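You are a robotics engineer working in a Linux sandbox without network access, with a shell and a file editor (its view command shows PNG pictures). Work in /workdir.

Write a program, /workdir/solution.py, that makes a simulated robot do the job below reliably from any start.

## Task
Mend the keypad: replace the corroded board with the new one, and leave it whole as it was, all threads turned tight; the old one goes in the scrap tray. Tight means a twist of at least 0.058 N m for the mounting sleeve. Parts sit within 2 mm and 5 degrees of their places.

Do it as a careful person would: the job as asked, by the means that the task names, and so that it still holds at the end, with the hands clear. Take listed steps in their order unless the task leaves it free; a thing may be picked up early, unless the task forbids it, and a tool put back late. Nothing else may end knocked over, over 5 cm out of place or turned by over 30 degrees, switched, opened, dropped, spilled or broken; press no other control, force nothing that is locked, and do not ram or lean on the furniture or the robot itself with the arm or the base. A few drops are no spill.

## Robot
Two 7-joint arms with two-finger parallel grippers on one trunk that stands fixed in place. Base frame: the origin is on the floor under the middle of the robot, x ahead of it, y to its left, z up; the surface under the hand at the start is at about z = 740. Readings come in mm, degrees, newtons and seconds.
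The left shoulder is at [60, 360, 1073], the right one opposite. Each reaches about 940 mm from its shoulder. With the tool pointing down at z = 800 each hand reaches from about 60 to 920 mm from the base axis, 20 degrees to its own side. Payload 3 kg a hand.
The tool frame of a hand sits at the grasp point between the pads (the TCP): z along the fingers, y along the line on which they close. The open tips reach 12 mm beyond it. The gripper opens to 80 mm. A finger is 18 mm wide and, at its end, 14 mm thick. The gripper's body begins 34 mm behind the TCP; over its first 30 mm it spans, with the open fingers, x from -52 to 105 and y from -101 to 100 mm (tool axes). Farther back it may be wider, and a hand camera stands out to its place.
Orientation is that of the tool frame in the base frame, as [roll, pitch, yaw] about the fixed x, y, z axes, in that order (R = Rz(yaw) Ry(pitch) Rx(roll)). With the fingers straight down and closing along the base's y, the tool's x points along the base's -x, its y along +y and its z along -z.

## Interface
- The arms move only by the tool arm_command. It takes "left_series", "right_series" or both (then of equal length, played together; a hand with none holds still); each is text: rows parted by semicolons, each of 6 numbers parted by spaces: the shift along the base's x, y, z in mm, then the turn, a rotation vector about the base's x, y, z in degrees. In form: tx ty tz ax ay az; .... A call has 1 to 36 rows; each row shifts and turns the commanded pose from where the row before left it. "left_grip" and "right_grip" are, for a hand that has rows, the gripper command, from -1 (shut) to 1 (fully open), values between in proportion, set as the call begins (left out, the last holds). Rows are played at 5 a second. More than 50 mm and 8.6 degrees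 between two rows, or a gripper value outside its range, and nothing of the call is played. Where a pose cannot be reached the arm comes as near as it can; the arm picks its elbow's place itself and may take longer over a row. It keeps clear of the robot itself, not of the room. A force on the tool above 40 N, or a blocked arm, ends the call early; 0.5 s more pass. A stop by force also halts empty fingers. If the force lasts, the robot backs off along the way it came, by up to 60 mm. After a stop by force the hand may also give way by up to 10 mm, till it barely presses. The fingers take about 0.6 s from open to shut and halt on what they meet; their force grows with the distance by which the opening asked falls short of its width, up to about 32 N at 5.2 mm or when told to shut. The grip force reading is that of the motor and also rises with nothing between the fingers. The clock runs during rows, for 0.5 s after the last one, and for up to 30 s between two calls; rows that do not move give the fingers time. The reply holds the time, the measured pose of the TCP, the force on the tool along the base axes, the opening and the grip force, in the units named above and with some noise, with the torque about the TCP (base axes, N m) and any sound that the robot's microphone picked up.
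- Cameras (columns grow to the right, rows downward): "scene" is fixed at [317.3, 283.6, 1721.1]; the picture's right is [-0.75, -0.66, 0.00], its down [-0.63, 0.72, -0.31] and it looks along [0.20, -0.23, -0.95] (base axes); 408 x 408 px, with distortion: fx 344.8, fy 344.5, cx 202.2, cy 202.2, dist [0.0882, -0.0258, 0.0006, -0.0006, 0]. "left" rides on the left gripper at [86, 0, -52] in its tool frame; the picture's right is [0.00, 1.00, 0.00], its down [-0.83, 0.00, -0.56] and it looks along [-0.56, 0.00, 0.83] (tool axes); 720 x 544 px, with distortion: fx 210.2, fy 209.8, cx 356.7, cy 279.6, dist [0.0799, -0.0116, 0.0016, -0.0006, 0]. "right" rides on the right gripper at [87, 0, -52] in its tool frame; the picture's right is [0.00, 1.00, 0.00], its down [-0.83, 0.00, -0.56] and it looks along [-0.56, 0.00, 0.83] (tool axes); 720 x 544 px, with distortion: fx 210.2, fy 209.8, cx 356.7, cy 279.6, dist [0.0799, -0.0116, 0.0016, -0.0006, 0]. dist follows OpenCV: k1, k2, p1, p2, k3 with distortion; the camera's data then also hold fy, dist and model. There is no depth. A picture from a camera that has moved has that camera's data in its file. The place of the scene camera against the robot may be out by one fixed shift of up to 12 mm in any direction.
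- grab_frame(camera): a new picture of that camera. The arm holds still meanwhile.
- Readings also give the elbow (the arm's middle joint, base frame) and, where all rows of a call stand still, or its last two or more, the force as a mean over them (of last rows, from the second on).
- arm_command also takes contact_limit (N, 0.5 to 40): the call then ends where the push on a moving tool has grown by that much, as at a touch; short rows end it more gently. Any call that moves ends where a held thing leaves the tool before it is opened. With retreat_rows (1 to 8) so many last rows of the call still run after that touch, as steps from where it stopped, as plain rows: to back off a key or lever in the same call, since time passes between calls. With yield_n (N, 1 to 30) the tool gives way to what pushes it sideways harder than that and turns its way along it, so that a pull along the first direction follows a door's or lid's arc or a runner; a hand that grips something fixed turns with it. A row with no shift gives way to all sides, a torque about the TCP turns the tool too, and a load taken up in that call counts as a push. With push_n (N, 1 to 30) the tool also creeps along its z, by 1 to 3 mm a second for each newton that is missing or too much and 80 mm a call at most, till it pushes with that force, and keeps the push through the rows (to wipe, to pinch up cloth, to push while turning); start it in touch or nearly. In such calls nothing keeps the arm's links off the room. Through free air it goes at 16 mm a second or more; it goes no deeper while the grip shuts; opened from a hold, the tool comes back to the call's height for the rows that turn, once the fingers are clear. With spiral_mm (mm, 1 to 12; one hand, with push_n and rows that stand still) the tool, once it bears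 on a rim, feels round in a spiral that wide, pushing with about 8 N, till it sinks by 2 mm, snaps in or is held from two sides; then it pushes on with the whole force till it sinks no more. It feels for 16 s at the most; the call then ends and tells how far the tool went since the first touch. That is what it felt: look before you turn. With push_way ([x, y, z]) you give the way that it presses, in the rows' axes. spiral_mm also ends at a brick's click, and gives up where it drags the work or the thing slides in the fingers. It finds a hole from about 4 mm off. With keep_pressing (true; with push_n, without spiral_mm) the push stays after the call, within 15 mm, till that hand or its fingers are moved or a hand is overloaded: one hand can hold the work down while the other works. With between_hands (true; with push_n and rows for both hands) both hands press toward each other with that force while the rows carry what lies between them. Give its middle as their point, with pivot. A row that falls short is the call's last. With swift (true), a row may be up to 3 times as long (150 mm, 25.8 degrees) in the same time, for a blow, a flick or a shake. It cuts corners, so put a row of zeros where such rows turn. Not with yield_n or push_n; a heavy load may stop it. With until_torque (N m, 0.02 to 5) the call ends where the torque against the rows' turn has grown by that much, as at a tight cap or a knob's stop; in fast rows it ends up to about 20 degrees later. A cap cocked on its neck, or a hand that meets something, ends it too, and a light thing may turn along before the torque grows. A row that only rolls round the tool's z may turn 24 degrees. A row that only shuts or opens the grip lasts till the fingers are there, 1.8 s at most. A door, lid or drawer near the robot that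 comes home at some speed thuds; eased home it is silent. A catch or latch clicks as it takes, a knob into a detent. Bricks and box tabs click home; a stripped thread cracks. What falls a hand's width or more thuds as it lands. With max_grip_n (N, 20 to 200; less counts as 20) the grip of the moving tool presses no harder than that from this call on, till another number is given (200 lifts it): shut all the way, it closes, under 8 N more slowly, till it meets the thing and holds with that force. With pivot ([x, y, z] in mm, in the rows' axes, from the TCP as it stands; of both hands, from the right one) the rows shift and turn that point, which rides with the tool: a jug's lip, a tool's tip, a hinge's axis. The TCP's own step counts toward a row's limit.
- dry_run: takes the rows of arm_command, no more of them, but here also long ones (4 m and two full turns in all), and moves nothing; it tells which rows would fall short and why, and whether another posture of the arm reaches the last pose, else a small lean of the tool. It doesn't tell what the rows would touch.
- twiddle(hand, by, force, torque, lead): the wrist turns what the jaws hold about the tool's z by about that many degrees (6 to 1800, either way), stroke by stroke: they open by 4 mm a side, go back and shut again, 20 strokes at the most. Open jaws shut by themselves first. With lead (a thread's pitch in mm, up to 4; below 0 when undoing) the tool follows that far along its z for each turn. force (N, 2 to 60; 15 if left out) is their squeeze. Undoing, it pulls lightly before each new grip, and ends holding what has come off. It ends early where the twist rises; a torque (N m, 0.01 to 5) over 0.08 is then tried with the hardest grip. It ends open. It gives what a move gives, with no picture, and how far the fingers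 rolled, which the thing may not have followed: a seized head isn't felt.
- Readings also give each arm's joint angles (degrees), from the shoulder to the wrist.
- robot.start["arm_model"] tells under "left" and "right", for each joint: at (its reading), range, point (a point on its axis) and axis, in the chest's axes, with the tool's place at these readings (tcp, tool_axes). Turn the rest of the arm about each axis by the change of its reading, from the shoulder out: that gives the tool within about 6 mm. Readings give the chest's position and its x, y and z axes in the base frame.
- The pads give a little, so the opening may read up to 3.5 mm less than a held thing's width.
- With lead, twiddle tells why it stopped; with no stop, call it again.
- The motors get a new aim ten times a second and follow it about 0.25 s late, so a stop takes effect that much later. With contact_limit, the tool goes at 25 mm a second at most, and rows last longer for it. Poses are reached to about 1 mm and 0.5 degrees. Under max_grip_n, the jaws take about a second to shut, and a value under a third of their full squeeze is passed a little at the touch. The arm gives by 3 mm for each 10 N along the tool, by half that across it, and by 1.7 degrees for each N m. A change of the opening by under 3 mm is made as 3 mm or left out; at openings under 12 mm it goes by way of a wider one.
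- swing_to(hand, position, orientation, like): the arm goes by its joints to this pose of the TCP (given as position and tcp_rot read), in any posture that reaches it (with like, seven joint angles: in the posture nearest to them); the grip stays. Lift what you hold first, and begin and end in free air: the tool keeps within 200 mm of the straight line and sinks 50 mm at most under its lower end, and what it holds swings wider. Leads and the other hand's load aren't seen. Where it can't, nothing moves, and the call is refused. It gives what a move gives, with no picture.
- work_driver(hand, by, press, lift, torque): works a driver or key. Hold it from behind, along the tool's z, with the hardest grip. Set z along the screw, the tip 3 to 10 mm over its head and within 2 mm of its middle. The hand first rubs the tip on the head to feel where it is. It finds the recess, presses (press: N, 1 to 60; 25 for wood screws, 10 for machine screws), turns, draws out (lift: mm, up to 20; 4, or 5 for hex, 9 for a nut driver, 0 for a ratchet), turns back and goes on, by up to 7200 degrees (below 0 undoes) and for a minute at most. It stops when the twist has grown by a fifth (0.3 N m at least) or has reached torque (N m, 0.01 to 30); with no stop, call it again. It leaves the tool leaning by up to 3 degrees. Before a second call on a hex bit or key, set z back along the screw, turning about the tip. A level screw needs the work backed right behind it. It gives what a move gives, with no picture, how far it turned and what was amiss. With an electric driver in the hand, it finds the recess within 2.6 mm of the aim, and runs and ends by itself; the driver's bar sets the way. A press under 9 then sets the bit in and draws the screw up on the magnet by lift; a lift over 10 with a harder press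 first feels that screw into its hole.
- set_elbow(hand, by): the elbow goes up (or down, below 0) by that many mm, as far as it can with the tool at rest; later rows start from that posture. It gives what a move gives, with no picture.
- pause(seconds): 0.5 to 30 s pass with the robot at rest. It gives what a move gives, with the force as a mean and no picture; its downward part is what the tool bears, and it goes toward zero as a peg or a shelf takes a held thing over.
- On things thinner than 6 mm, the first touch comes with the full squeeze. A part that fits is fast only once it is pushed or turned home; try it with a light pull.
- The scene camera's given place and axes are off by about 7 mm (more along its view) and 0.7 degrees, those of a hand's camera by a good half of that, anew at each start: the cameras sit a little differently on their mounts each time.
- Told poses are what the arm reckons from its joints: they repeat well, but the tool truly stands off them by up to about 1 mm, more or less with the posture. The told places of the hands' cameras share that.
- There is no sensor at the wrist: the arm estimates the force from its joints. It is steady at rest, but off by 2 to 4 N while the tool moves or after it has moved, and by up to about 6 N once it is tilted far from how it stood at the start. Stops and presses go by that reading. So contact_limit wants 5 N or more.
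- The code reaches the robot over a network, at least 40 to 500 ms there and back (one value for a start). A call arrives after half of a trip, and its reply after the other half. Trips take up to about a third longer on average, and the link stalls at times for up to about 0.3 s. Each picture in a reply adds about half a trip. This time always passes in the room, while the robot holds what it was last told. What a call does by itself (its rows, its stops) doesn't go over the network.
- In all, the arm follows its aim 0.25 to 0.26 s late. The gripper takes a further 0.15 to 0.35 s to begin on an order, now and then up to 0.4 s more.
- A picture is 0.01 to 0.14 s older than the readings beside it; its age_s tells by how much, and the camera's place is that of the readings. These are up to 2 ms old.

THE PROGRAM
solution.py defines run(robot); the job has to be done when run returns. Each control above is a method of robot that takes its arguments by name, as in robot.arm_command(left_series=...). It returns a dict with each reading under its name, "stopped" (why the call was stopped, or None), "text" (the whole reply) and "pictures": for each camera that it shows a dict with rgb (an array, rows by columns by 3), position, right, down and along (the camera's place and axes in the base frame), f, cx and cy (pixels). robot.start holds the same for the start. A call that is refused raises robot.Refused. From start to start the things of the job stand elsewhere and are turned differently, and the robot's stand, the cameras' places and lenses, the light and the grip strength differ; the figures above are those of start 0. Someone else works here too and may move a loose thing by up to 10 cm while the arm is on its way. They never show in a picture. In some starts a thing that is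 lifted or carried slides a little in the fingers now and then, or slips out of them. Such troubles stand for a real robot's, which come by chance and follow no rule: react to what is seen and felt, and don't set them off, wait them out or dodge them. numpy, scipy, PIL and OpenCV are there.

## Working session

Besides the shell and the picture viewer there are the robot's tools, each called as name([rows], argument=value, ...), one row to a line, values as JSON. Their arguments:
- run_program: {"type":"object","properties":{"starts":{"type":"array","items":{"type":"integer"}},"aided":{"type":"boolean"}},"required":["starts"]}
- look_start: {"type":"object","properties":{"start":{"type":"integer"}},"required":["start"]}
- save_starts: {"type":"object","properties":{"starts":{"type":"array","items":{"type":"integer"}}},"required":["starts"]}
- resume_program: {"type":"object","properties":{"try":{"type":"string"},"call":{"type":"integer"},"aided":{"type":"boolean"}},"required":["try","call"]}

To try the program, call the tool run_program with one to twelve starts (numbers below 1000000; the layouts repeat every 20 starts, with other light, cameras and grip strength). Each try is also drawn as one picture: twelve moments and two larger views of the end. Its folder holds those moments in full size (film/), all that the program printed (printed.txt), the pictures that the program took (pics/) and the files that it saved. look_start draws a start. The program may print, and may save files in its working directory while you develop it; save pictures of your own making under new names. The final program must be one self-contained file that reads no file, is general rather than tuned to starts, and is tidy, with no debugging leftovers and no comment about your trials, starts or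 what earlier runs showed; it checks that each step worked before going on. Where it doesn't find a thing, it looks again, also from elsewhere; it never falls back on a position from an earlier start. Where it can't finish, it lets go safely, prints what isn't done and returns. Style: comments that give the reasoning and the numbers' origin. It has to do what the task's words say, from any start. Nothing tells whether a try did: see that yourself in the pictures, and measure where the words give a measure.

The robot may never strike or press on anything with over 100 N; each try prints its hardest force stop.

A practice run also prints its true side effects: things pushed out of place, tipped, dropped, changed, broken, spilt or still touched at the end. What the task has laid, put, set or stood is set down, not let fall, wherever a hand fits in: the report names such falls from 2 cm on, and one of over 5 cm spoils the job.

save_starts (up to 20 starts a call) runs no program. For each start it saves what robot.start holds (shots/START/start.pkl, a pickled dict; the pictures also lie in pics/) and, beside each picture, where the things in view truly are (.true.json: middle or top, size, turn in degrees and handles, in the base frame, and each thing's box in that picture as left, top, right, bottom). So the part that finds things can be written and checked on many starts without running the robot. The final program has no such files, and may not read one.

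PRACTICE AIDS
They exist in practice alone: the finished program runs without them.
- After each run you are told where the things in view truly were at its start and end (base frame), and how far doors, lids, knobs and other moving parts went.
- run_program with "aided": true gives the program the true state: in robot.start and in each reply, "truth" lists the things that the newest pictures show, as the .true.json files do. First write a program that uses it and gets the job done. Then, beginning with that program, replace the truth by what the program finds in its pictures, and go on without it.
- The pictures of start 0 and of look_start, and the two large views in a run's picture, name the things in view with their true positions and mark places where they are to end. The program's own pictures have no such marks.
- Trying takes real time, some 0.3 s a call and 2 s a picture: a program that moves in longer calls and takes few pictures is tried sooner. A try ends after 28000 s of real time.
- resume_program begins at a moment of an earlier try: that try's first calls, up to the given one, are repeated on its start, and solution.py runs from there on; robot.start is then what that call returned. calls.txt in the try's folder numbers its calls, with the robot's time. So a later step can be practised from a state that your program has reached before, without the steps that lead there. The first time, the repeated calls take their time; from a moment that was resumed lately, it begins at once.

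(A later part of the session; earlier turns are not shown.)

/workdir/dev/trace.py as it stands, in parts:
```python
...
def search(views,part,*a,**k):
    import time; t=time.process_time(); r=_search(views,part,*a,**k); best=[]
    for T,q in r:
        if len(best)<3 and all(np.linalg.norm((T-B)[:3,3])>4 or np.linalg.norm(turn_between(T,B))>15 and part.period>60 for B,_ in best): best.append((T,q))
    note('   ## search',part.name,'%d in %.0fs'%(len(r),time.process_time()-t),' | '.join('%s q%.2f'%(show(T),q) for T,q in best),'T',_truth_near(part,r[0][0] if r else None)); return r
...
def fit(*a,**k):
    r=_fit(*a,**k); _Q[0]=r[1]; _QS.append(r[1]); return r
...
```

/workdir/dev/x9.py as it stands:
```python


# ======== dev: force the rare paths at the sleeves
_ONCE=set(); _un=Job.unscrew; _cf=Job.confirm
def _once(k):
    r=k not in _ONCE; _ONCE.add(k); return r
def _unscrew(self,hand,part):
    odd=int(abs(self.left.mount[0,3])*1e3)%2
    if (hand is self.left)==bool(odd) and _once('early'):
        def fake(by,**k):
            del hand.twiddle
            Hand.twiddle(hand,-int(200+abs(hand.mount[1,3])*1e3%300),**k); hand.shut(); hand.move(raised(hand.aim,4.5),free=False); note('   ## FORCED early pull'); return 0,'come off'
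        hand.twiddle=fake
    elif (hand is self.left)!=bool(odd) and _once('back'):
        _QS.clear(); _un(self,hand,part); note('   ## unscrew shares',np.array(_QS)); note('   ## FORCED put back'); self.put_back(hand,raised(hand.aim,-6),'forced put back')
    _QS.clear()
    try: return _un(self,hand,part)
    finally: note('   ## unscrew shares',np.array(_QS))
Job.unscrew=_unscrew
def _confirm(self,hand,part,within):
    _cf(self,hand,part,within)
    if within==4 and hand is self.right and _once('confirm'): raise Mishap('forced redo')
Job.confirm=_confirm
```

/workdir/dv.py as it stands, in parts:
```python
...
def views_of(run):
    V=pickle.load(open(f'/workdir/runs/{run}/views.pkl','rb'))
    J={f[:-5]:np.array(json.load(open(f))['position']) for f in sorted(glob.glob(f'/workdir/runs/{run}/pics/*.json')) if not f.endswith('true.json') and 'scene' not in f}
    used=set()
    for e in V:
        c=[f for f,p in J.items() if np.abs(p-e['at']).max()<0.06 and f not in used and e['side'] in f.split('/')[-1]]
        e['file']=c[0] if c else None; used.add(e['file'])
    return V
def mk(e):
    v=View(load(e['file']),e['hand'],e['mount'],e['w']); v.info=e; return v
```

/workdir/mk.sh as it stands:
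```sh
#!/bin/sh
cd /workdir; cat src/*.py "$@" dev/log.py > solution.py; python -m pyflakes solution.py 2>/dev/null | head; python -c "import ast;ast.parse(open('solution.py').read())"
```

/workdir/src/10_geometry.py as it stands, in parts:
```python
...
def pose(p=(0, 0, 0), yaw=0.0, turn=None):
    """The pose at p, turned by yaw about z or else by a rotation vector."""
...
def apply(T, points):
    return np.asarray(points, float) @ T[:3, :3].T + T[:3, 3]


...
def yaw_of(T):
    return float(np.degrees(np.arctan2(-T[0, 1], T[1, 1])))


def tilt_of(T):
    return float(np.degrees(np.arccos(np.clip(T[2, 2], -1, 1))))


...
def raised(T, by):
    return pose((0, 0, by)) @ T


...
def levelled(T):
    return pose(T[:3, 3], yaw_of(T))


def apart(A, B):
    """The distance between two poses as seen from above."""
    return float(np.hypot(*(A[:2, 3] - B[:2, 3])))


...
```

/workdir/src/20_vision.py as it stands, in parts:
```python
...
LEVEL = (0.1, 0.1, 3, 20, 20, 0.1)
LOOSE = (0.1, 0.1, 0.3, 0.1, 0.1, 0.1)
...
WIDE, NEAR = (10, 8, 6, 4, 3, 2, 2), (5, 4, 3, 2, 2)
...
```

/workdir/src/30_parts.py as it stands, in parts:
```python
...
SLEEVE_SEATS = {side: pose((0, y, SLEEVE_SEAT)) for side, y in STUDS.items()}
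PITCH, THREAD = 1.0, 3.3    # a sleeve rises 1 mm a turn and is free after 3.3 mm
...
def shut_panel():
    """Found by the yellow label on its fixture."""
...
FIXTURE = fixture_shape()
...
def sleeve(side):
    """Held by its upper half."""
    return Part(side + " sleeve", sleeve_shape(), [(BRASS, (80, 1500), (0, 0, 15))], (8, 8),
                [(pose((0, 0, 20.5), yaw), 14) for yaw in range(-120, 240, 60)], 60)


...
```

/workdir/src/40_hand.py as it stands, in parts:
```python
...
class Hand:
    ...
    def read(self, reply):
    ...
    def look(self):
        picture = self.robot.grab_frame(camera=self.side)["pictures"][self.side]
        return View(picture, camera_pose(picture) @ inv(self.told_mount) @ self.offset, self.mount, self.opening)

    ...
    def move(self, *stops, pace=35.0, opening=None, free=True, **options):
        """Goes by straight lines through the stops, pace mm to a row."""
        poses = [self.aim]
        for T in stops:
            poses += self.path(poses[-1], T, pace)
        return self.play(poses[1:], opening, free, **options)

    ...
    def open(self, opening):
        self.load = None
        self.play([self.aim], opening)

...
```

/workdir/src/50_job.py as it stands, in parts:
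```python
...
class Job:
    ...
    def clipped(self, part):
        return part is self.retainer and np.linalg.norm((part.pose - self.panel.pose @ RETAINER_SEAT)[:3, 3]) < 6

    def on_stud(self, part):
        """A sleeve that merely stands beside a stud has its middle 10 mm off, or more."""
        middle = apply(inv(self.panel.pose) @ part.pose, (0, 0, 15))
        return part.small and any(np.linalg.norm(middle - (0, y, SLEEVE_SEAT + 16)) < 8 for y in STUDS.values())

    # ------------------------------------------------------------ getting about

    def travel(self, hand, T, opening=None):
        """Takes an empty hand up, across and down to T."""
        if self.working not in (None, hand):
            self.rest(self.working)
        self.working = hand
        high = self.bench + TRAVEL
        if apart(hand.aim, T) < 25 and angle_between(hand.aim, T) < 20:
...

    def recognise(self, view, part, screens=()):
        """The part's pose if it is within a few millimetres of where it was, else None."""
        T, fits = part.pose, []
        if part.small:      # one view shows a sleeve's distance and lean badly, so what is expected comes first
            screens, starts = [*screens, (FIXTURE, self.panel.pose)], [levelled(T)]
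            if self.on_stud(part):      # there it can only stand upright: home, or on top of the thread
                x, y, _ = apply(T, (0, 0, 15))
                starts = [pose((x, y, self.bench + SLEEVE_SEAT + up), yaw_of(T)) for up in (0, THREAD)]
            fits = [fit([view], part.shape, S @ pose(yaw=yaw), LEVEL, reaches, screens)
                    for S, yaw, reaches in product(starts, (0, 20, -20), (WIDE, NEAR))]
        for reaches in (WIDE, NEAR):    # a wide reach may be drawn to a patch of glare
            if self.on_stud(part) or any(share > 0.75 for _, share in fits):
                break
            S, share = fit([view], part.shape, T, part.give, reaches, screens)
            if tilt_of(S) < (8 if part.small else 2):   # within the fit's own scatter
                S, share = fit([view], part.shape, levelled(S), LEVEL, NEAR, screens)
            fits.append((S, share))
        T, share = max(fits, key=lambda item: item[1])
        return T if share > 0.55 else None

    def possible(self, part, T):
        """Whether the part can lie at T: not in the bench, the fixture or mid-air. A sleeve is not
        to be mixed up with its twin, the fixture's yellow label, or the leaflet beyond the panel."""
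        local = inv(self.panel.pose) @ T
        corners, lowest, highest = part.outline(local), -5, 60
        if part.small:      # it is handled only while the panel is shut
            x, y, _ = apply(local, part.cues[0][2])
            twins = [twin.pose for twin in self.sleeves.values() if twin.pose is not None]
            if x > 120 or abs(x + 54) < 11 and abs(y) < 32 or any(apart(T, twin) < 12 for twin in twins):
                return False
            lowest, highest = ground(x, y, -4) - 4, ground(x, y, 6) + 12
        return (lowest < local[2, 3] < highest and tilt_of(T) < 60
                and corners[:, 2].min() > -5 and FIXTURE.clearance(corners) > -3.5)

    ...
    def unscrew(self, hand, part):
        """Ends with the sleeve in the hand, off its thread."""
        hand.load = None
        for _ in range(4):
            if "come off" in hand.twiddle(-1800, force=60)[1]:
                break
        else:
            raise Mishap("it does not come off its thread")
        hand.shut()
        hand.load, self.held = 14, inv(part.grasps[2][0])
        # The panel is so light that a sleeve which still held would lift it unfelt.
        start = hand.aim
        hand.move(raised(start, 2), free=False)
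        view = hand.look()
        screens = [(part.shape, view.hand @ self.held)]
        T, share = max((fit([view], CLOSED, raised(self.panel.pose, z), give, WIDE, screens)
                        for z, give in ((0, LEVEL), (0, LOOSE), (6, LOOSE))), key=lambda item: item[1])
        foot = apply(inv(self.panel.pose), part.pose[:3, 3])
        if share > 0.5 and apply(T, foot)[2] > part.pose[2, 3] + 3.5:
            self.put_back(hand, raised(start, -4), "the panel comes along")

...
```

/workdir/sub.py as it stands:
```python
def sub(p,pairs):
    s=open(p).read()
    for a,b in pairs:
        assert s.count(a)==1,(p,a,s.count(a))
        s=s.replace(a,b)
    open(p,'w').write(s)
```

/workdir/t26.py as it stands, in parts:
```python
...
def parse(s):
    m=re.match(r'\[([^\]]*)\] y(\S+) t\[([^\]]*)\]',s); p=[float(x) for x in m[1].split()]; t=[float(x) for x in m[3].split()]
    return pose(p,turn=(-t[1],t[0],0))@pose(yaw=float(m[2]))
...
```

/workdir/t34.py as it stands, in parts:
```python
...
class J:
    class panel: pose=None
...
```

```bash
cd /workdir && python - <<'E'
from sub import sub
s=open('src/50_job.py').read()
a=s.index("    def on_stud(self, part):"); b=s.index("    # ------------------------------------------------------------ getting about")
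s=s[:a]+'''    def stud_under(self, part):
        """The seat of the stud that a sleeve is on, or None. One that merely
        stands beside a stud has its middle 10 mm off, or more."""
        for seat in (self.panel.pose @ seat for seat in SLEEVE_SEATS.values()):
            if part.small and np.linalg.norm(apply(part.pose, (0, 0, 15)) - apply(seat, (0, 0, 16))) < 8:
                return seat
        return None

'''+s[b:]
a=s.index("    def recognise(self, view, part, screens=()):"); b=s.index("    def possible(self, part, T):")
s=s[:a]+'''    def recognise(self, view, part, screens=()):
        """The part's pose if it is within a few millimetres of where it was, else None."""
        T, stud, fits = part.pose, self.stud_under(part), []
        if part.small:      # one view shows a sleeve's distance and lean badly, so what is expected comes first
            screens = [*screens, (FIXTURE, self.panel.pose)]
            # On a stud it can only stand upright: home, or on top of the thread.
            places = [T[:3, 3]] if stud is None else [apply(stud, (0, 0, up)) for up in (0, THREAD)]
            fits = [fit([view], part.shape, pose(place, yaw_of(T) + yaw), LEVEL, reaches, screens)
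                    for place, yaw, reaches in product(places, (0, 20, -20), (WIDE, NEAR))]
        for reaches in (WIDE, NEAR):    # a wide reach may be drawn to a patch of glare
            if stud is not None or any(share > 0.75 for _, share in fits):
                break
            S, share = fit([view], part.shape, T, part.give, reaches, screens)
            if tilt_of(S) < (8 if part.small else 2):   # within the fit's own scatter
                S, share = fit([view], part.shape, levelled(S), LEVEL, NEAR, screens)
            fits.append((S, share))
        # The wrong one of those two heights fits as well, but some 4 mm beside the stud.
        T, share = max(fits, key=lambda item: item[1] - (0 if stud is None else 0.03 * apart(item[0], stud)))
        return T if share > 0.55 else None

'''+s[b:]
open('src/50_job.py','w').write(s)
sub('src/50_job.py',[("            if self.on_stud(part):\n                self.unscrew","            if self.stud_under(part) is not None:\n                self.unscrew"),
("        hand.move(raised(start, 2), free=False)\n        view = hand.look()","        hand.move(raised(start, 6), free=False)\n        view = hand.look()"),
("for z, give in ((0, LEVEL), (0, LOOSE), (6, LOOSE)))","for z, give in ((0, LEVEL), (0, LOOSE), (7, LOOSE)))")])
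E
grep -n "on_stud\|stud_under" src/*.py dev/*.py
cat > t44.py <<'E'
from dv import *
import re
def P(s):
    m=re.match(r'\s*\[([^\]]*)\] y(\S+)',s); return pose([float(x) for x in m.group(1).split()],float(m.group(2)))
for run in sys.argv[1:]:
    V=views_of(run); job=Job.__new__(Job); job.panel=shut_panel(); k=None
    for line in open(f'runs/{run}/log.txt'):
        m=re.search(r'## (?:calibrate|track_panel True) (.*)',line)
        if m: job.panel.pose=P(m.group(1))
        m=re.search(r'look (\d+) ',line)
        if m: k=int(m.group(1))
        m=re.search(r'## recognise (left|right) sleeve exp (.*) got (.*) q\S+ T\(\[([^\]]*)\], (\S+), (\d+)',line)
        if m:
            part=sleeve(m.group(1)); part.pose=P(m.group(2)); true=np.array([float(x) for x in m.group(4).split(',')])
            stud=job.stud_under(part)
            if stud is None: continue
            T=job.recognise(mk(V[k]),part); old=P(m.group(3)) if 'None' not in m.group(3) else None
            f=lambda T:'None' if T is None else str((T[:3,3]+(0,0,15)-true).round(1))
            print(run,k,m.group(1),'true z',true[2],'tilt',m.group(6),'old err',f(old),'new err',f(T),'stud err',(stud[:2,3]-true[:2]).round(1))
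E
python t44.py 050_start101 050_start82 050_start90 050_start7 050_start98 050_start11
```

```text
src/50_job.py:48:    def stud_under(self, part):
src/50_job.py:154:        T, stud, fits = part.pose, self.stud_under(part), []
src/50_job.py:327:            if self.stud_under(part) is not None:
050_start101 12 right true z 784.0 tilt 0 old err [ 0.3 -0.3  0.3] new err [ 0.3 -0.3  0.3] stud err [-0.3 -0.5]
050_start101 14 right true z 787.0 tilt 0 old err [-0.6 -0.7  0.6] new err [-0.6 -0.7  0.6] stud err [-0.3 -0.5]
050_start101 20 left true z 784.0 tilt 0 old err [ 1.4 -1.2  0.3] new err [ 1.4 -1.2  0.3] stud err [-0.5 -0.5]
050_start101 22 left true z 785.0 tilt 0 old err [ 2.3 -1.3 -0.6] new err [-1.3 -1.1  2.5] stud err [-0.5 -1.5]
050_start101 23 left true z 785.0 tilt 0 old err [-0.8 -0.2  2.3] new err [-0.8 -0.2  2.4] stud err [-0.5 -1.5]
050_start101 80 left true z 784.0 tilt 180 old err [ 0.9 -0.4  0.5] new err [ 0.9 -0.4  0.5] stud err [ 0.3 -0.6]
050_start101 81 left true z 784.0 tilt 180 old err [ 0.9 -0.7  0.5] new err [ 0.9 -0.7  0.5] stud err [ 0.3 -0.6]
050_start101 82 left true z 784.0 tilt 180 old err [ 0.9 -1.1  0.5] new err [ 0.8 -1.1  0.5] stud err [ 0.3 -0.6]
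050_start101 93 left true z 787.0 tilt 0 old err [ 5.7 -1.6 -2.6] new err [ 1.3 -1.2  0.7] stud err [ 0.4 -0.6]
050_start101 94 left true z 787.0 tilt 0 old err [ 1.2 -0.8  0.7] new err [ 1.2 -0.8  0.7] stud err [ 0.4 -0.6]
050_start101 98 left true z 787.0 tilt 0 old err [ 0.5 -1.5  0.6] new err [ 0.5 -1.5  0.6] stud err [ 0.6 -0.9]
050_start101 99 left true z 787.0 tilt 0 old err [ 1.3 -1.6  0.5] new err [ 1.3 -1.6  0.5] stud err [ 0.6 -0.9]
050_start101 100 left true z 784.0 tilt 0 old err [ 0.2 -1.4  0.3] new err [ 0.2 -1.4  0.3] stud err [ 0.6 -0.9]
050_start101 104 right true z 787.0 tilt 0 old err [-0.8 -1.1  0.5] new err [-0.8 -1.1  0.5] stud err [-1.8 -0.8]
050_start101 105 right true z 787.0 tilt 0 old err [-0.7 -1.3  0.5] new err [-0.7 -1.3  0.6] stud err [-1.8 -0.8]
050_start101 106 right true z 784.0 tilt 0 old err [-0.9 -0.6  0.2] new err [-0.9 -0.6  0.2] stud err [-0.8  0.2]
050_start101 107 right true z 784.0 tilt 0 old err [-0.8 -1.1  0.3] new err [-0.7 -1.1  0.3] stud err [-0.8  0.2]
050_start101 111 right true z 787.0 tilt 0 old err [-0.3 -1.1  0.8] new err [-0.3 -1.1  0.8] stud err [-0.2  0.3]
050_start101 112 right true z 787.0 tilt 0 old err [-0.4 -0.9  0.8] new err [-0.4 -0.9  0.8] stud err [-0.2  0.3]
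050_start101 113 right true z 784.0 tilt 0 old err [-1.  -1.   0.7] new err [-1.  -1.   0.7] stud err [-0.2  0.3]
050_start82 12 right true z 784.0 tilt 0 old err [1.3 0.6 0.9] new err [1.3 0.6 0.9] stud err [0.6 0.4]
050_start82 14 right true z 785.0 tilt 0 old err [ 1.5  0.3 -0.1] new err [ 1.5  0.4 -0. ] stud err [0.6 0.4]
050_start82 15 right true z 785.0 tilt 0 old err [ 1.5  0.9 -0.2] new err [ 1.5  0.9 -0.2] stud err [0.6 0.4]
050_start82 21 left true z 784.0 tilt 0 old err [ 0.6 -0.4  0.8] new err [ 0.6 -0.4  0.8] stud err [2.  0.4]
050_start82 23 left true z 787.0 tilt 0 old err [-0.1 -0.8  1.1] new err [-0.1 -0.8  1.1] stud err [ 2.  -0.6]
050_start82 72 left true z 787.0 tilt 0 old err [ 3.5 -0.4 -2. ] new err [-0.6 -0.1  1.2] stud err [-1.  -0.3]
050_start82 73 left true z 787.0 tilt 0 old err [-0.6  0.   1.2] new err [-0.6 -0.   1.2] stud err [-1.  -0.3]
050_start82 77 left true z 787.0 tilt 0 old err [-0.3 -0.7  1.2] new err [-0.3 -0.7  1.2] stud err [-0.4 -0.5]
050_start82 78 left true z 787.0 tilt 0 old err [-0.4 -0.9  1.2] new err [-0.4 -0.9  1.2] stud err [-0.4 -0.5]
050_start82 79 left true z 784.0 tilt 0 old err [-0.1 -0.1  1. ] new err [-0.1 -0.1  1. ] stud err [ 0.6 -0.5]
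050_start82 83 right true z 787.0 tilt 0 old err [ 1.3 -0.1  1.3] new err [ 1.3 -0.1  1.3] stud err [0.9 0.5]
050_start82 84 right true z 787.0 tilt 0 old err [ 1.3 -0.1  1.3] new err [1.3 0.1 1.3] stud err [0.9 0.5]
050_start82 85 right true z 784.0 tilt 0 old err [1.1 0.1 1.1] new err [1.1 0.1 1.1] stud err [0.9 0.5]
050_start82 86 right true z 784.0 tilt 0 old err [ 1.2 -0.1  1. ] new err [ 1.2 -0.   1. ] stud err [0.9 0.5]
050_start82 90 right true z 787.0 tilt 0 old err [1.  0.2 1.2] new err [1.  0.5 1.2] stud err [0.9 0.4]
050_start82 91 right true z 787.0 tilt 0 old err [ 1.2 -0.1  1.1] new err [1.2 0.1 1.2] stud err [0.9 0.4]
050_start82 92 right true z 784.0 tilt 0 old err [0.7 0.4 0.9] new err [0.8 0.4 0.9] stud err [0.9 0.4]
050_start90 12 right true z 784.0 tilt 0 old err [-0.1  0.3  1. ] new err [-0.1  0.3  1. ] stud err [-0.5 -0.3]
050_start90 14 right true z 785.0 tilt 0 old err [ 0.4 -0.3  0. ] new err [ 0.4 -0.3  0. ] stud err [-0.5 -0.3]
050_start90 15 right true z 785.0 tilt 0 old err [0.5 0.3 0.1] new err [0.5 0.3 0.1] stud err [-0.5 -0.3]
050_start90 21 left true z 784.0 tilt 0 old err [-0.2 -0.3  0.9] new err [-0.2 -0.3  0.9] stud err [-0.8 -0.3]
050_start90 23 left true z 787.0 tilt 0 old err [-0.1 -0.6  1.3] new err [ 0.1 -0.6  1.3] stud err [ 0.2 -1.3]
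050_start90 82 left true z 784.0 tilt 180 old err [0.9 0.1 0.4] new err [0.9 0.1 0.4] stud err [2.2 0. ]
050_start90 83 left true z 784.0 tilt 180 old err [1.1 0.2 0.4] new err [1.1 0.2 0.4] stud err [2.2 0. ]
050_start90 84 left true z 784.0 tilt 180 old err [ 0.4 -0.6  0.5] new err [ 0.4 -0.6  0.5] stud err [ 1.2 -1. ]
050_start90 95 left true z 787.0 tilt 0 old err [ 0.5 -0.5  0.6] new err [ 0.5 -0.5  0.6] stud err [ 0.6 -0.8]
050_start90 96 left true z 787.0 tilt 0 old err [ 0.9 -0.7  0.6] new err [ 0.9 -0.7  0.6] stud err [ 0.6 -0.8]
050_start90 97 left true z 784.0 tilt 0 old err [-0.2 -0.6  0.4] new err [-0.2 -0.6  0.4] stud err [ 0.6 -0.8]
050_start90 101 right true z 787.0 tilt 0 old err [ 0.2 -0.3  1. ] new err [ 0.2 -0.3  1. ] stud err [0.6 0. ]
050_start90 102 right true z 787.0 tilt 0 old err [-0.2 -0.   1. ] new err [-0.2 -0.1  1. ] stud err [0.6 0. ]
050_start90 103 right true z 784.0 tilt 0 old err [-0.7 -0.4  0.8] new err [-0.7 -0.5  0.8] stud err [0.6 0. ]
050_start90 104 right true z 784.0 tilt 0 old err [-0.9 -0.7  0.8] new err [-0.8 -0.2  0.8] stud err [0.6 0. ]
050_start90 108 right true z 787.0 tilt 0 old err [-1.1  0.3  1.1] new err [-1.1  0.6  1.1] stud err [-1.7  0.4]
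050_start90 109 right true z 787.0 tilt 0 old err [-1.   0.2  1. ] new err [-1.   0.2  1. ] stud err [-1.7  0.4]
050_start90 110 right true z 784.0 tilt 0 old err [-0.  -0.5  0.9] new err [-0.  -0.5  0.9] stud err [-0.7  0.4]
050_start7 12 right true z 784.0 tilt 0 old err [0.9 0.4 1.5] new err [0.9 0.3 1.5] stud err [0.3 0.1]
050_start7 14 right true z 785.0 tilt 0 old err [ 1.2 -0.1  0.5] new err [ 1.2 -0.1  0.6] stud err [0.3 0.1]
050_start7 15 right true z 785.0 tilt 0 old err [-1.9  0.4  3.7] new err [ 1.4 -0.3  0.6] stud err [0.3 0.1]
050_start7 21 left true z 784.0 tilt 0 old err [-0.7  0.   1.5] new err [-0.7  0.   1.5] stud err [-0.2 -0.9]
050_start7 23 left true z 787.0 tilt 0 old err [-0.4  0.9  1.8] new err [-0.4  0.9  1.8] stud err [0.8 0.1]
050_start7 66 left true z 787.0 tilt 0 old err [-0.1  0.8  1.2] new err [-0.1  0.8  1.2] stud err [0.5 0.1]
050_start7 67 left true z 787.0 tilt 0 old err [-0.1  0.5  1.2] new err [-0.1  0.5  1.2] stud err [0.5 0.1]
050_start7 68 left true z 784.0 tilt 0 old err [-0.4  0.3  1. ] new err [-0.3  0.2  0.9] stud err [0.5 0.1]
050_start7 72 right true z 787.0 tilt 0 old err [0.2 0.3 1.4] new err [0.2 0.  1.4] stud err [-0.3 -0.1]
050_start7 73 right true z 787.0 tilt 0 old err [0.2 0.5 1.4] new err [0.1 0.1 1.4] stud err [-0.3 -0.1]
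050_start7 74 right true z 784.0 tilt 0 old err [0.1 0.3 1.1] new err [0.1 0.2 1.1] stud err [ 0.7 -0.1]
050_start7 75 right true z 784.0 tilt 0 old err [0.6 0.4 1.1] new err [0.5 0.4 1.1] stud err [ 0.7 -0.1]
050_start7 79 right true z 787.0 tilt 0 old err [ 0.6 -0.4  1.4] new err [ 0.6 -0.4  1.3] stud err [ 0.  -0.7]
050_start7 80 right true z 787.0 tilt 0 old err [ 0.5 -0.1  1.4] new err [ 0.5 -0.2  1.4] stud err [ 0.  -0.7]
050_start7 81 right true z 784.0 tilt 0 old err [ 0.4 -0.2  1. ] new err [ 0.4 -0.2  1.1] stud err [0.  0.3]
050_start98 12 right true z 784.0 tilt 0 old err [ 0.9 -0.5  1.1] new err [ 0.9 -0.5  1.1] stud err [ 0.5 -0.7]
050_start98 14 right true z 787.0 tilt 0 old err [ 0.4 -0.8  1.4] new err [ 0.3 -0.9  1.4] stud err [ 0.5 -0.7]
050_start98 15 right true z 787.0 tilt 0 old err [ 4.   0.5 -1.7] new err [ 0.5 -0.5  1.4] stud err [ 0.5 -0.7]
050_start98 21 left true z 784.0 tilt 0 old err [0.8 1.3 1.1] new err [0.8 1.3 1.1] stud err [ 0.3 -0.7]
050_start11 12 right true z 784.0 tilt 0 old err [ 0.8 -0.8  1.4] new err [ 0.8 -0.8  1.4] stud err [ 0.5 -0.8]
050_start11 14 right true z 787.0 tilt 0 old err [ 0.2 -0.7  1.7] new err [ 0.3 -0.7  1.7] stud err [ 0.5 -0.8]
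050_start11 15 right true z 787.0 tilt 0 old err [ 0.3 -0.5  1.6] new err [ 0.3 -0.5  1.6] stud err [ 0.5 -0.8]
050_start11 21 left true z 784.0 tilt 0 old err [-0.8  0.1  1.3] new err [-0.8  0.1  1.3] stud err [ 1.3 -0.8]
```

```bash
cd /workdir && sed -i 's/raised(hand.aim,-6)/raised(hand.aim,-10)/' dev/x9.py && ./mk.sh dev/trace.py dev/x9.py
```

```text
(no output)
```

run_program(starts=[98,11,82,7], aided=true)

```text
start 98: the program ran to its end; ended at 1153 s after 399 calls; force stops 0; side effects: none; picture: runs/051_start98/film.png
truly, at the start (base frame, mm): new board middle [385.0, -68.0, 746.0], turned 162.0 degrees; panel back plate middle [545.0, 0.0, 776.0], turned -90.0 degrees; mounting sleeve middle [545.0, 112.0, 784.0], turned -90.0 degrees; mounting sleeve middle [545.0, -132.0, 784.0], turned -90.0 degrees; scrap tray top [535.0, 290.0, 743.0], turned -90.0 degrees; spares rest middle [515.0, -265.0, 746.0], turned -90.0 degrees; scrap tray middle [535.0, 290.0, 754.0], turned -90.0 degrees; keypad leaflet middle [724.0, -35.0, 873.0], turned -95.0 degrees; returned keypad panel middle [545.0, 0.0, 766.0], turned -90.0 degrees
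truly, at the end (base frame, mm): panel back plate middle [545.0, -1.0, 776.0], turned -90.0 degrees; mounting sleeve middle [545.0, 112.0, 784.0], turned -107.0 degrees; mounting sleeve middle [545.0, -132.0, 784.0], turned 73.0 degrees; corroded board middle [535.0, 290.0, 750.0], turned -90.0 degrees; scrap tray top [535.0, 290.0, 743.0], turned -90.0 degrees; scrap tray middle [535.0, 290.0, 754.0], turned -90.0 degrees; spares rest middle [515.0, -265.0, 746.0], turned -90.0 degrees; returned keypad panel middle [545.0, 0.0, 766.0], turned -90.0 degrees
right sleeve: forced put back
left sleeve: the panel comes along
right sleeve: forced redo
The keypad is mended.

start 11: the program ran to its end; ended at 1041 s after 368 calls; force stops 0; side effects: none; picture: runs/051_start11/film.png
truly, at the start (base frame, mm): new board middle [662.0, -145.0, 746.0], turned 70.0 degrees; panel back plate middle [595.0, 150.0, 776.0], turned -90.0 degrees; mounting sleeve middle [595.0, 262.0, 784.0], turned -90.0 degrees; mounting sleeve middle [595.0, 18.0, 784.0], turned -90.0 degrees; scrap tray top [585.0, 440.0, 743.0], turned -90.0 degrees; spares rest middle [565.0, -115.0, 746.0], turned -90.0 degrees; returned keypad panel middle [595.0, 150.0, 766.0], turned -90.0 degrees; scrap tray middle [585.0, 440.0, 754.0], turned -90.0 degrees; keypad leaflet middle [778.0, 241.0, 873.0], turned -95.0 degrees
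truly, at the end (base frame, mm): panel back plate middle [595.0, 150.0, 776.0], turned -90.0 degrees; mounting sleeve middle [594.0, 262.0, 784.0], turned 13.0 degrees; mounting sleeve middle [594.0, 18.0, 784.0], turned -107.0 degrees; corroded board middle [584.0, 440.0, 750.0], turned -90.0 degrees; scrap tray middle [585.0, 440.0, 754.0], turned -90.0 degrees; spares rest middle [565.0, -115.0, 746.0], turned -90.0 degrees; returned keypad panel middle [594.0, 150.0, 766.0], turned -90.0 degrees; keypad leaflet middle [778.0, 241.0, 873.0], turned -95.0 degrees
right sleeve: the panel comes along
left sleeve: forced put back
right sleeve: forced redo
The keypad is mended.

start 82: the program ran to its end; ended at 1128 s after 382 calls; force stops 0; side effects: none; picture: runs/051_start82/film.png
truly, at the start (base frame, mm): new board middle [611.0, -145.0, 759.0], turned -61.0 degrees; panel back plate middle [545.0, 150.0, 776.0], turned -90.0 degrees; mounting sleeve middle [545.0, 262.0, 784.0], turned -90.0 degrees; mounting sleeve middle [545.0, 18.0, 784.0], turned -90.0 degrees; scrap tray top [535.0, 440.0, 743.0], turned -90.0 degrees; spares rest middle [585.0, -122.0, 746.0], turned -95.0 degrees; keypad leaflet middle [730.0, 213.0, 873.0], turned -95.0 degrees; scrap tray middle [535.0, 440.0, 754.0], turned -90.0 degrees; returned keypad panel middle [545.0, 150.0, 766.0], turned -90.0 degrees
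truly, at the end (base frame, mm): panel back plate middle [545.0, 149.0, 776.0], turned -90.0 degrees; mounting sleeve middle [545.0, 262.0, 784.0], turned -169.0 degrees; mounting sleeve middle [545.0, 18.0, 784.0], turned -48.0 degrees; corroded board middle [533.0, 440.0, 750.0], turned -90.0 degrees; scrap tray top [535.0, 440.0, 743.0], turned -90.0 degrees; scrap tray middle [535.0, 440.0, 754.0], turned -90.0 degrees; spares rest middle [585.0, -122.0, 746.0], turned -95.0 degrees; returned keypad panel middle [545.0, 150.0, 766.0], turned -90.0 degrees
right sleeve: forced put back
left sleeve: the panel comes along
right sleeve: forced redo
The keypad is mended.

start 7: the program ran to its end; ended at 1075 s after 372 calls; force stops 0; side effects: none; picture: runs/051_start7/film.png
truly, at the start (base frame, mm): new board middle [637.0, -338.0, 746.0], turned 18.0 degrees; panel back plate middle [545.0, 0.0, 776.0], turned -90.0 degrees; mounting sleeve middle [545.0, 112.0, 784.0], turned -90.0 degrees; mounting sleeve middle [545.0, -132.0, 784.0], turned -90.0 degrees; scrap tray top [535.0, 290.0, 743.0], turned -90.0 degrees; keypad leaflet middle [780.0, 119.0, 873.0], turned -75.0 degrees; scrap tray middle [535.0, 290.0, 754.0], turned -90.0 degrees; returned keypad panel middle [545.0, 0.0, 766.0], turned -90.0 degrees; spares rest middle [515.0, -265.0, 746.0], turned -90.0 degrees
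truly, at the end (base frame, mm): panel back plate middle [545.0, -1.0, 776.0], turned -90.0 degrees; mounting sleeve middle [545.0, 112.0, 784.0], turned -106.0 degrees; mounting sleeve middle [545.0, -132.0, 784.0], turned -168.0 degrees; corroded board middle [533.0, 290.0, 750.0], turned -90.0 degrees; scrap tray top [535.0, 290.0, 743.0], turned -90.0 degrees; scrap tray middle [535.0, 290.0, 754.0], turned -90.0 degrees; spares rest middle [515.0, -265.0, 746.0], turned -90.0 degrees; returned keypad panel middle [545.0, 0.0, 766.0], turned -90.0 degrees
right sleeve: the panel comes along
left sleeve: forced put back
right sleeve: forced redo
The keypad is mended.
```

```bash
cd /workdir && grep -h -A0 "unscrew shares\|FORCED" runs/051_start*/log.txt; cat src/*.py > solution.py; awk 'length>120' solution.py; python -c "import ast;ast.parse(open('solution.py').read())"; grep -n "note(\|_TRUTH\|truth\|pickle\|open(" solution.py; cp solution.py old/solution_clean_052.py; rm -rf old/src_052; cp -r src old/src_052; sed -n '/def unscrew/,/def screw/p' solution.py
```

```text
   ## FORCED early pull
--
   ## unscrew shares [0.34 0.33 0.77]
--
   ## unscrew shares [0.88 0.9  0.58]
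--
   ## unscrew shares [0.96 0.96 0.63]
   ## FORCED put back
--
   ## unscrew shares [0.96 0.94 0.64]
--
   ## unscrew shares [0.97 0.96 0.57]
--
   ## FORCED early pull
--
   ## unscrew shares [0.35 0.41 0.72]
--
   ## unscrew shares [0.93 0.93 0.56]
--
   ## unscrew shares [0.93 0.91 0.62]
   ## FORCED put back
--
   ## unscrew shares [0.95 0.92 0.7 ]
--
   ## unscrew shares [0.95 0.93 0.57]
--
   ## unscrew shares [0.94 0.87 0.58]
   ## FORCED put back
--
   ## unscrew shares [0.95 0.94 0.66]
--
   ## FORCED early pull
--
   ## unscrew shares [0.33 0.42 0.95]
--
   ## unscrew shares [0.86 0.89 0.89]
--
   ## unscrew shares [0.91 0.91 0.54]
--
   ## unscrew shares [0.9  0.94 0.59]
   ## FORCED put back
--
   ## unscrew shares [0.88 0.93 0.61]
--
   ## FORCED early pull
--
   ## unscrew shares [0.22 0.43 0.75]
--
   ## unscrew shares [0.85 0.88 0.61]
--
   ## unscrew shares [0.88 0.9  0.52]
742:    def open(self, opening):
1177:            hand.open(hand.opening + 7)
1216:        hand.open(30)
1232:            hand.open(hand.opening + 12)
    def unscrew(self, hand, part):
        """Ends with the sleeve in the hand, off its thread."""
        hand.load = None
        for _ in range(4):
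            if "come off" in hand.twiddle(-1800, force=60)[1]:
                break
        else:
            raise Mishap("it does not come off its thread")
        hand.shut()
        hand.load, self.held = 14, inv(part.grasps[2][0])
        # The panel is so light that a sleeve which still held would lift it unfelt.
        start = hand.aim
        hand.move(raised(start, 6), free=False)
        view = hand.look()
        screens = [(part.shape, view.hand @ self.held)]
        T, share = max((fit([view], CLOSED, raised(self.panel.pose, z), give, WIDE, screens)
                        for z, give in ((0, LEVEL), (0, LOOSE), (7, LOOSE))), key=lambda item: item[1])
        foot = apply(inv(self.panel.pose), part.pose[:3, 3])
        if share > 0.5 and apply(T, foot)[2] > part.pose[2, 3] + 3.5:
            self.put_back(hand, raised(start, -4), "the panel comes along")

    def screw(self, hand):
```

run_program(starts=[104,105,106,107,108,109,110,111,112,113,114,115])

```text
start 104: the program ran to its end; ended at 784 s after 321 calls; force stops 0; side effects: none; picture: runs/052_start104/film.png
truly, at the start (base frame, mm): new board middle [474.0, -165.0, 746.0], turned -139.0 degrees; panel back plate middle [645.0, 0.0, 776.0], turned -90.0 degrees; mounting sleeve middle [645.0, 112.0, 784.0], turned -90.0 degrees; mounting sleeve middle [645.0, -132.0, 784.0], turned -90.0 degrees; scrap tray top [635.0, 290.0, 743.0], turned -90.0 degrees; spares rest middle [615.0, -265.0, 746.0], turned -90.0 degrees; scrap tray middle [635.0, 290.0, 754.0], turned -90.0 degrees; returned keypad panel middle [645.0, 0.0, 766.0], turned -90.0 degrees; keypad leaflet middle [888.0, 86.0, 873.0], turned -72.0 degrees
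truly, at the end (base frame, mm): panel back plate middle [645.0, 0.0, 776.0], turned -90.0 degrees; mounting sleeve middle [645.0, 112.0, 784.0], turned -108.0 degrees; mounting sleeve middle [645.0, -132.0, 784.0], turned 71.0 degrees; corroded board middle [634.0, 291.0, 750.0], turned -90.0 degrees; scrap tray top [635.0, 290.0, 743.0], turned -90.0 degrees; scrap tray middle [635.0, 290.0, 754.0], turned -90.0 degrees; spares rest middle [615.0, -265.0, 746.0], turned -90.0 degrees; returned keypad panel middle [645.0, 0.0, 766.0], turned -90.0 degrees
new board: it is not where it was
The keypad is mended.

start 105: the program ran to its end; ended at 735 s after 304 calls; force stops 1, the hardest at 40 N; side effects: none; picture: runs/052_start105/film.png
truly, at the start (base frame, mm): new board middle [641.0, -261.0, 754.0], turned -149.0 degrees; panel back plate middle [645.0, 0.0, 776.0], turned -90.0 degrees; mounting sleeve middle [645.0, 112.0, 784.0], turned -90.0 degrees; mounting sleeve middle [645.0, -132.0, 784.0], turned -90.0 degrees; scrap tray top [635.0, 290.0, 743.0], turned -90.0 degrees; scrap tray middle [635.0, 290.0, 754.0], turned -90.0 degrees; spares rest middle [655.0, -307.0, 746.0], turned -59.0 degrees; returned keypad panel middle [645.0, 0.0, 766.0], turned -90.0 degrees; keypad leaflet middle [858.0, 129.0, 873.0], turned -76.0 degrees
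truly, at the end (base frame, mm): panel back plate middle [645.0, 0.0, 776.0], turned -90.0 degrees; mounting sleeve middle [645.0, 112.0, 784.0], turned -108.0 degrees; mounting sleeve middle [645.0, -132.0, 784.0], turned 72.0 degrees; corroded board middle [634.0, 291.0, 750.0], turned -90.0 degrees; scrap tray top [635.0, 290.0, 743.0], turned -90.0 degrees; scrap tray middle [635.0, 290.0, 754.0], turned -90.0 degrees; spares rest middle [655.0, -307.0, 746.0], turned -59.0 degrees; returned keypad panel middle [645.0, 0.0, 766.0], turned -90.0 degrees; keypad leaflet middle [858.0, 129.0, 873.0], turned -76.0 degrees
The keypad is mended.

start 106: the program ran to its end; ended at 769 s after 310 calls; force stops 0; side effects: none; picture: runs/052_start106/film.png
truly, at the start (base frame, mm): new board middle [647.0, -292.0, 755.0], turned -60.0 degrees; panel back plate middle [595.0, 0.0, 776.0], turned -90.0 degrees; mounting sleeve middle [595.0, 112.0, 784.0], turned -90.0 degrees; mounting sleeve middle [595.0, -132.0, 784.0], turned -90.0 degrees; scrap tray top [585.0, 290.0, 743.0], turned -90.0 degrees; scrap tray middle [585.0, 290.0, 754.0], turned -90.0 degrees; returned keypad panel middle [595.0, 0.0, 766.0], turned -90.0 degrees; spares rest middle [694.0, -294.0, 746.0], turned -68.0 degrees; keypad leaflet middle [817.0, 31.0, 873.0], turned -76.0 degrees
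truly, at the end (base frame, mm): panel back plate middle [595.0, 0.0, 776.0], turned -90.0 degrees; mounting sleeve middle [595.0, 112.0, 784.0], turned 73.0 degrees; mounting sleeve middle [595.0, -132.0, 784.0], turned 72.0 degrees; corroded board middle [585.0, 290.0, 750.0], turned -90.0 degrees; scrap tray middle [585.0, 290.0, 754.0], turned -90.0 degrees; spares rest middle [694.0, -294.0, 746.0], turned -68.0 degrees; returned keypad panel middle [595.0, 0.0, 766.0], turned -90.0 degrees
The keypad is mended.

start 107: the program ran to its end; ended at 822 s after 300 calls; force stops 0; side effects: none; picture: runs/052_start107/film.png
truly, at the start (base frame, mm): new board middle [637.0, -339.0, 746.0], turned 18.0 degrees; panel back plate middle [545.0, 0.0, 776.0], turned -90.0 degrees; mounting sleeve middle [545.0, 112.0, 784.0], turned -90.0 degrees; mounting sleeve middle [545.0, -132.0, 784.0], turned -90.0 degrees; scrap tray top [535.0, 290.0, 743.0], turned -90.0 degrees; spares rest middle [515.0, -265.0, 746.0], turned -90.0 degrees; keypad leaflet middle [780.0, 118.0, 873.0], turned -75.0 degrees; scrap tray middle [535.0, 290.0, 754.0], turned -90.0 degrees; returned keypad panel middle [545.0, 0.0, 766.0], turned -90.0 degrees
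truly, at the end (base frame, mm): panel back plate middle [545.0, -1.0, 776.0], turned -90.0 degrees; mounting sleeve middle [545.0, 112.0, 784.0], turned -107.0 degrees; mounting sleeve middle [545.0, -132.0, 784.0], turned 72.0 degrees; corroded board middle [534.0, 290.0, 750.0], turned -90.0 degrees; scrap tray top [535.0, 290.0, 743.0], turned -90.0 degrees; scrap tray middle [535.0, 290.0, 754.0], turned -90.0 degrees; spares rest middle [515.0, -265.0, 746.0], turned -90.0 degrees; returned keypad panel middle [545.0, 0.0, 766.0], turned -90.0 degrees
The keypad is mended.

start 108: the program ran to its end; ended at 798 s after 308 calls; force stops 0; side effects: none; picture: runs/052_start108/film.png
truly, at the start (base frame, mm): new board middle [404.0, -270.0, 746.0], turned -127.0 degrees; panel back plate middle [545.0, 0.0, 776.0], turned -90.0 degrees; mounting sleeve middle [545.0, 112.0, 784.0], turned -90.0 degrees; mounting sleeve middle [545.0, -132.0, 784.0], turned -90.0 degrees; scrap tray top [535.0, 290.0, 743.0], turned -90.0 degrees; scrap tray middle [535.0, 290.0, 754.0], turned -90.0 degrees; spares rest middle [515.0, -265.0, 746.0], turned -90.0 degrees; returned keypad panel middle [545.0, 0.0, 766.0], turned -90.0 degrees; keypad leaflet middle [762.0, -107.0, 873.0], turned -76.0 degrees
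truly, at the end (base frame, mm): panel back plate middle [545.0, 0.0, 776.0], turned -90.0 degrees; mounting sleeve middle [545.0, 112.0, 784.0], turned -110.0 degrees; mounting sleeve middle [545.0, -132.0, 784.0], turned 72.0 degrees; corroded board middle [534.0, 291.0, 750.0], turned -90.0 degrees; scrap tray top [535.0, 290.0, 743.0], turned -90.0 degrees; scrap tray middle [535.0, 290.0, 754.0], turned -90.0 degrees; spares rest middle [515.0, -265.0, 746.0], turned -90.0 degrees; returned keypad panel middle [545.0, 0.0, 766.0], turned -90.0 degrees
The keypad is mended.

start 109: the program ran to its end; ended at 754 s after 316 calls; force stops 0; side effects: none; picture: runs/052_start109/film.png
truly, at the start (base frame, mm): new board middle [495.0, -77.0, 749.0], turned -65.0 degrees; panel back plate middle [595.0, 150.0, 776.0], turned -90.0 degrees; mounting sleeve middle [595.0, 262.0, 784.0], turned -90.0 degrees; mounting sleeve middle [595.0, 18.0, 784.0], turned -90.0 degrees; scrap tray top [585.0, 440.0, 743.0], turned -90.0 degrees; scrap tray middle [585.0, 440.0, 754.0], turned -90.0 degrees; spares rest middle [576.0, -99.0, 746.0], turned -120.0 degrees; returned keypad panel middle [595.0, 150.0, 766.0], turned -90.0 degrees; keypad leaflet middle [795.0, 153.0, 873.0], turned -92.0 degrees
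truly, at the end (base frame, mm): panel back plate middle [595.0, 149.0, 776.0], turned -90.0 degrees; mounting sleeve middle [595.0, 262.0, 784.0], turned -109.0 degrees; mounting sleeve middle [594.0, 18.0, 784.0], turned 70.0 degrees; corroded board middle [585.0, 439.0, 750.0], turned -90.0 degrees; scrap tray top [585.0, 440.0, 743.0], turned -90.0 degrees; scrap tray middle [585.0, 440.0, 754.0], turned -90.0 degrees; spares rest middle [577.0, -100.0, 746.0], turned -120.0 degrees; returned keypad panel middle [595.0, 150.0, 766.0], turned -90.0 degrees
The keypad is mended.

start 110: the program ran to its end; ended at 840 s after 302 calls; force stops 0; side effects: none; picture: runs/052_start110/film.png
truly, at the start (base frame, mm): new board middle [447.0, -270.0, 755.0], turned 123.0 degrees; panel back plate middle [495.0, 0.0, 776.0], turned -90.0 degrees; mounting sleeve middle [495.0, 112.0, 784.0], turned -90.0 degrees; mounting sleeve middle [495.0, -132.0, 784.0], turned -90.0 degrees; scrap tray top [485.0, 290.0, 743.0], turned -90.0 degrees; returned keypad panel middle [495.0, 0.0, 766.0], turned -90.0 degrees; scrap tray middle [485.0, 290.0, 754.0], turned -90.0 degrees; keypad leaflet middle [711.0, -96.0, 873.0], turned -104.0 degrees; spares rest middle [406.0, -291.0, 746.0], turned -63.0 degrees
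truly, at the end (base frame, mm): panel back plate middle [495.0, 0.0, 776.0], turned -90.0 degrees; mounting sleeve middle [495.0, 112.0, 784.0], turned -107.0 degrees; mounting sleeve middle [495.0, -132.0, 784.0], turned 73.0 degrees; corroded board middle [483.0, 290.0, 750.0], turned -90.0 degrees; scrap tray top [485.0, 290.0, 743.0], turned -90.0 degrees; spares rest middle [406.0, -291.0, 746.0], turned -63.0 degrees; scrap tray middle [485.0, 290.0, 754.0], turned -90.0 degrees; returned keypad panel middle [495.0, 0.0, 766.0], turned -90.0 degrees
The keypad is mended.

start 111: the program ran to its end; ended at 831 s after 314 calls; force stops 0; side effects: none; picture: runs/052_start111/film.png
truly, at the start (base frame, mm): new board middle [661.0, -145.0, 746.0], turned 70.0 degrees; panel back plate middle [595.0, 150.0, 776.0], turned -90.0 degrees; mounting sleeve middle [595.0, 262.0, 784.0], turned -90.0 degrees; mounting sleeve middle [595.0, 18.0, 784.0], turned -90.0 degrees; scrap tray top [585.0, 440.0, 743.0], turned -90.0 degrees; spares rest middle [565.0, -115.0, 746.0], turned -90.0 degrees; scrap tray middle [585.0, 440.0, 754.0], turned -90.0 degrees; returned keypad panel middle [595.0, 150.0, 766.0], turned -90.0 degrees; keypad leaflet middle [778.0, 241.0, 873.0], turned -95.0 degrees
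truly, at the end (base frame, mm): panel back plate middle [595.0, 150.0, 776.0], turned -90.0 degrees; mounting sleeve middle [595.0, 262.0, 784.0], turned -107.0 degrees; mounting sleeve middle [595.0, 18.0, 784.0], turned 72.0 degrees; corroded board middle [584.0, 440.0, 750.0], turned -90.0 degrees; scrap tray top [585.0, 440.0, 743.0], turned -90.0 degrees; scrap tray middle [585.0, 440.0, 754.0], turned -90.0 degrees; spares rest middle [565.0, -115.0, 746.0], turned -90.0 degrees; returned keypad panel middle [595.0, 150.0, 766.0], turned -90.0 degrees; keypad leaflet middle [778.0, 241.0, 873.0], turned -95.0 degrees
new board: it is not where it was
The keypad is mended.

start 112: the program ran to its end; ended at 790 s after 310 calls; force stops 0; side effects: none; picture: runs/052_start112/film.png
truly, at the start (base frame, mm): new board middle [660.0, -212.0, 746.0], turned -78.0 degrees; panel back plate middle [545.0, -100.0, 776.0], turned -90.0 degrees; mounting sleeve middle [545.0, 12.0, 784.0], turned -90.0 degrees; mounting sleeve middle [545.0, -232.0, 784.0], turned -90.0 degrees; scrap tray top [535.0, 190.0, 743.0], turned -90.0 degrees; scrap tray middle [535.0, 190.0, 754.0], turned -90.0 degrees; spares rest middle [515.0, -365.0, 746.0], turned -90.0 degrees; keypad leaflet middle [827.0, -11.0, 873.0], turned -84.0 degrees; returned keypad panel middle [545.0, -100.0, 766.0], turned -90.0 degrees
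truly, at the end (base frame, mm): panel back plate middle [545.0, -100.0, 776.0], turned -90.0 degrees; mounting sleeve middle [545.0, 12.0, 784.0], turned -108.0 degrees; mounting sleeve middle [545.0, -232.0, 784.0], turned 71.0 degrees; corroded board middle [534.0, 190.0, 750.0], turned -90.0 degrees; scrap tray top [535.0, 190.0, 743.0], turned -90.0 degrees; scrap tray middle [535.0, 190.0, 754.0], turned -90.0 degrees; spares rest middle [515.0, -365.0, 746.0], turned -90.0 degrees; returned keypad panel middle [545.0, -100.0, 766.0], turned -90.0 degrees
The keypad is mended.

start 113: the program ran to its end; ended at 768 s after 313 calls; force stops 0; side effects: none; picture: runs/052_start113/film.png
truly, at the start (base frame, mm): new board middle [396.0, -85.0, 746.0], turned -5.0 degrees; panel back plate middle [545.0, 100.0, 776.0], turned -90.0 degrees; mounting sleeve middle [545.0, 212.0, 784.0], turned -90.0 degrees; mounting sleeve middle [545.0, -32.0, 784.0], turned -90.0 degrees; scrap tray top [535.0, 390.0, 743.0], turned -90.0 degrees; spares rest middle [515.0, -165.0, 746.0], turned -90.0 degrees; scrap tray middle [535.0, 390.0, 754.0], turned -90.0 degrees; returned keypad panel middle [545.0, 100.0, 766.0], turned -90.0 degrees; keypad leaflet middle [812.0, 118.0, 873.0], turned -84.0 degrees
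truly, at the end (base frame, mm): panel back plate middle [545.0, 100.0, 776.0], turned -90.0 degrees; mounting sleeve middle [545.0, 212.0, 784.0], turned -107.0 degrees; mounting sleeve middle [545.0, -32.0, 784.0], turned 71.0 degrees; corroded board middle [534.0, 390.0, 750.0], turned -90.0 degrees; scrap tray top [535.0, 390.0, 743.0], turned -90.0 degrees; scrap tray middle [535.0, 390.0, 754.0], turned -90.0 degrees; spares rest middle [515.0, -165.0, 746.0], turned -90.0 degrees; returned keypad panel middle [545.0, 100.0, 766.0], turned -90.0 degrees
The keypad is mended.

start 114: the program ran to its end; ended at 782 s after 324 calls; force stops 0; side effects: none; picture: runs/052_start114/film.png
truly, at the start (base frame, mm): new board middle [798.0, -295.0, 746.0], turned -151.0 degrees; panel back plate middle [645.0, -50.0, 776.0], turned -90.0 degrees; mounting sleeve middle [645.0, 62.0, 784.0], turned -90.0 degrees; mounting sleeve middle [645.0, -182.0, 784.0], turned -90.0 degrees; scrap tray top [635.0, 240.0, 743.0], turned -90.0 degrees; scrap tray middle [635.0, 240.0, 754.0], turned -90.0 degrees; spares rest middle [615.0, -315.0, 746.0], turned -90.0 degrees; keypad leaflet middle [858.0, 47.0, 873.0], turned -88.0 degrees; returned keypad panel middle [645.0, -50.0, 766.0], turned -90.0 degrees
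truly, at the end (base frame, mm): panel back plate middle [645.0, -50.0, 776.0], turned -90.0 degrees; mounting sleeve middle [645.0, 62.0, 784.0], turned -108.0 degrees; mounting sleeve middle [645.0, -182.0, 784.0], turned 70.0 degrees; corroded board middle [634.0, 240.0, 750.0], turned -90.0 degrees; scrap tray top [635.0, 240.0, 743.0], turned -90.0 degrees; scrap tray middle [635.0, 240.0, 754.0], turned -90.0 degrees; spares rest middle [615.0, -315.0, 746.0], turned -90.0 degrees; returned keypad panel middle [645.0, -50.0, 766.0], turned -90.0 degrees
The keypad is mended.

start 115: the program ran to its end; ended at 884 s after 320 calls; force stops 0; side effects: none; picture: runs/052_start115/film.png
truly, at the start (base frame, mm): new board middle [518.0, -146.0, 754.0], turned 23.0 degrees; panel back plate middle [545.0, 150.0, 776.0], turned -90.0 degrees; mounting sleeve middle [545.0, 262.0, 784.0], turned -90.0 degrees; mounting sleeve middle [545.0, 18.0, 784.0], turned -90.0 degrees; scrap tray top [535.0, 440.0, 743.0], turned -90.0 degrees; scrap tray middle [535.0, 440.0, 754.0], turned -90.0 degrees; spares rest middle [575.0, -145.0, 746.0], turned -79.0 degrees; returned keypad panel middle [545.0, 150.0, 766.0], turned -90.0 degrees; keypad leaflet middle [753.0, 261.0, 873.0], turned -82.0 degrees
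truly, at the end (base frame, mm): panel back plate middle [545.0, 149.0, 776.0], turned -90.0 degrees; mounting sleeve middle [545.0, 262.0, 784.0], turned -111.0 degrees; mounting sleeve middle [545.0, 18.0, 784.0], turned 72.0 degrees; corroded board middle [535.0, 442.0, 750.0], turned -90.0 degrees; scrap tray top [535.0, 440.0, 743.0], turned -90.0 degrees; scrap tray middle [535.0, 440.0, 754.0], turned -90.0 degrees; spares rest middle [575.0, -145.0, 746.0], turned -79.0 degrees; returned keypad panel middle [545.0, 150.0, 766.0], turned -90.0 degrees; keypad leaflet middle [753.0, 261.0, 873.0], turned -82.0 degrees
The keypad is mended.
```

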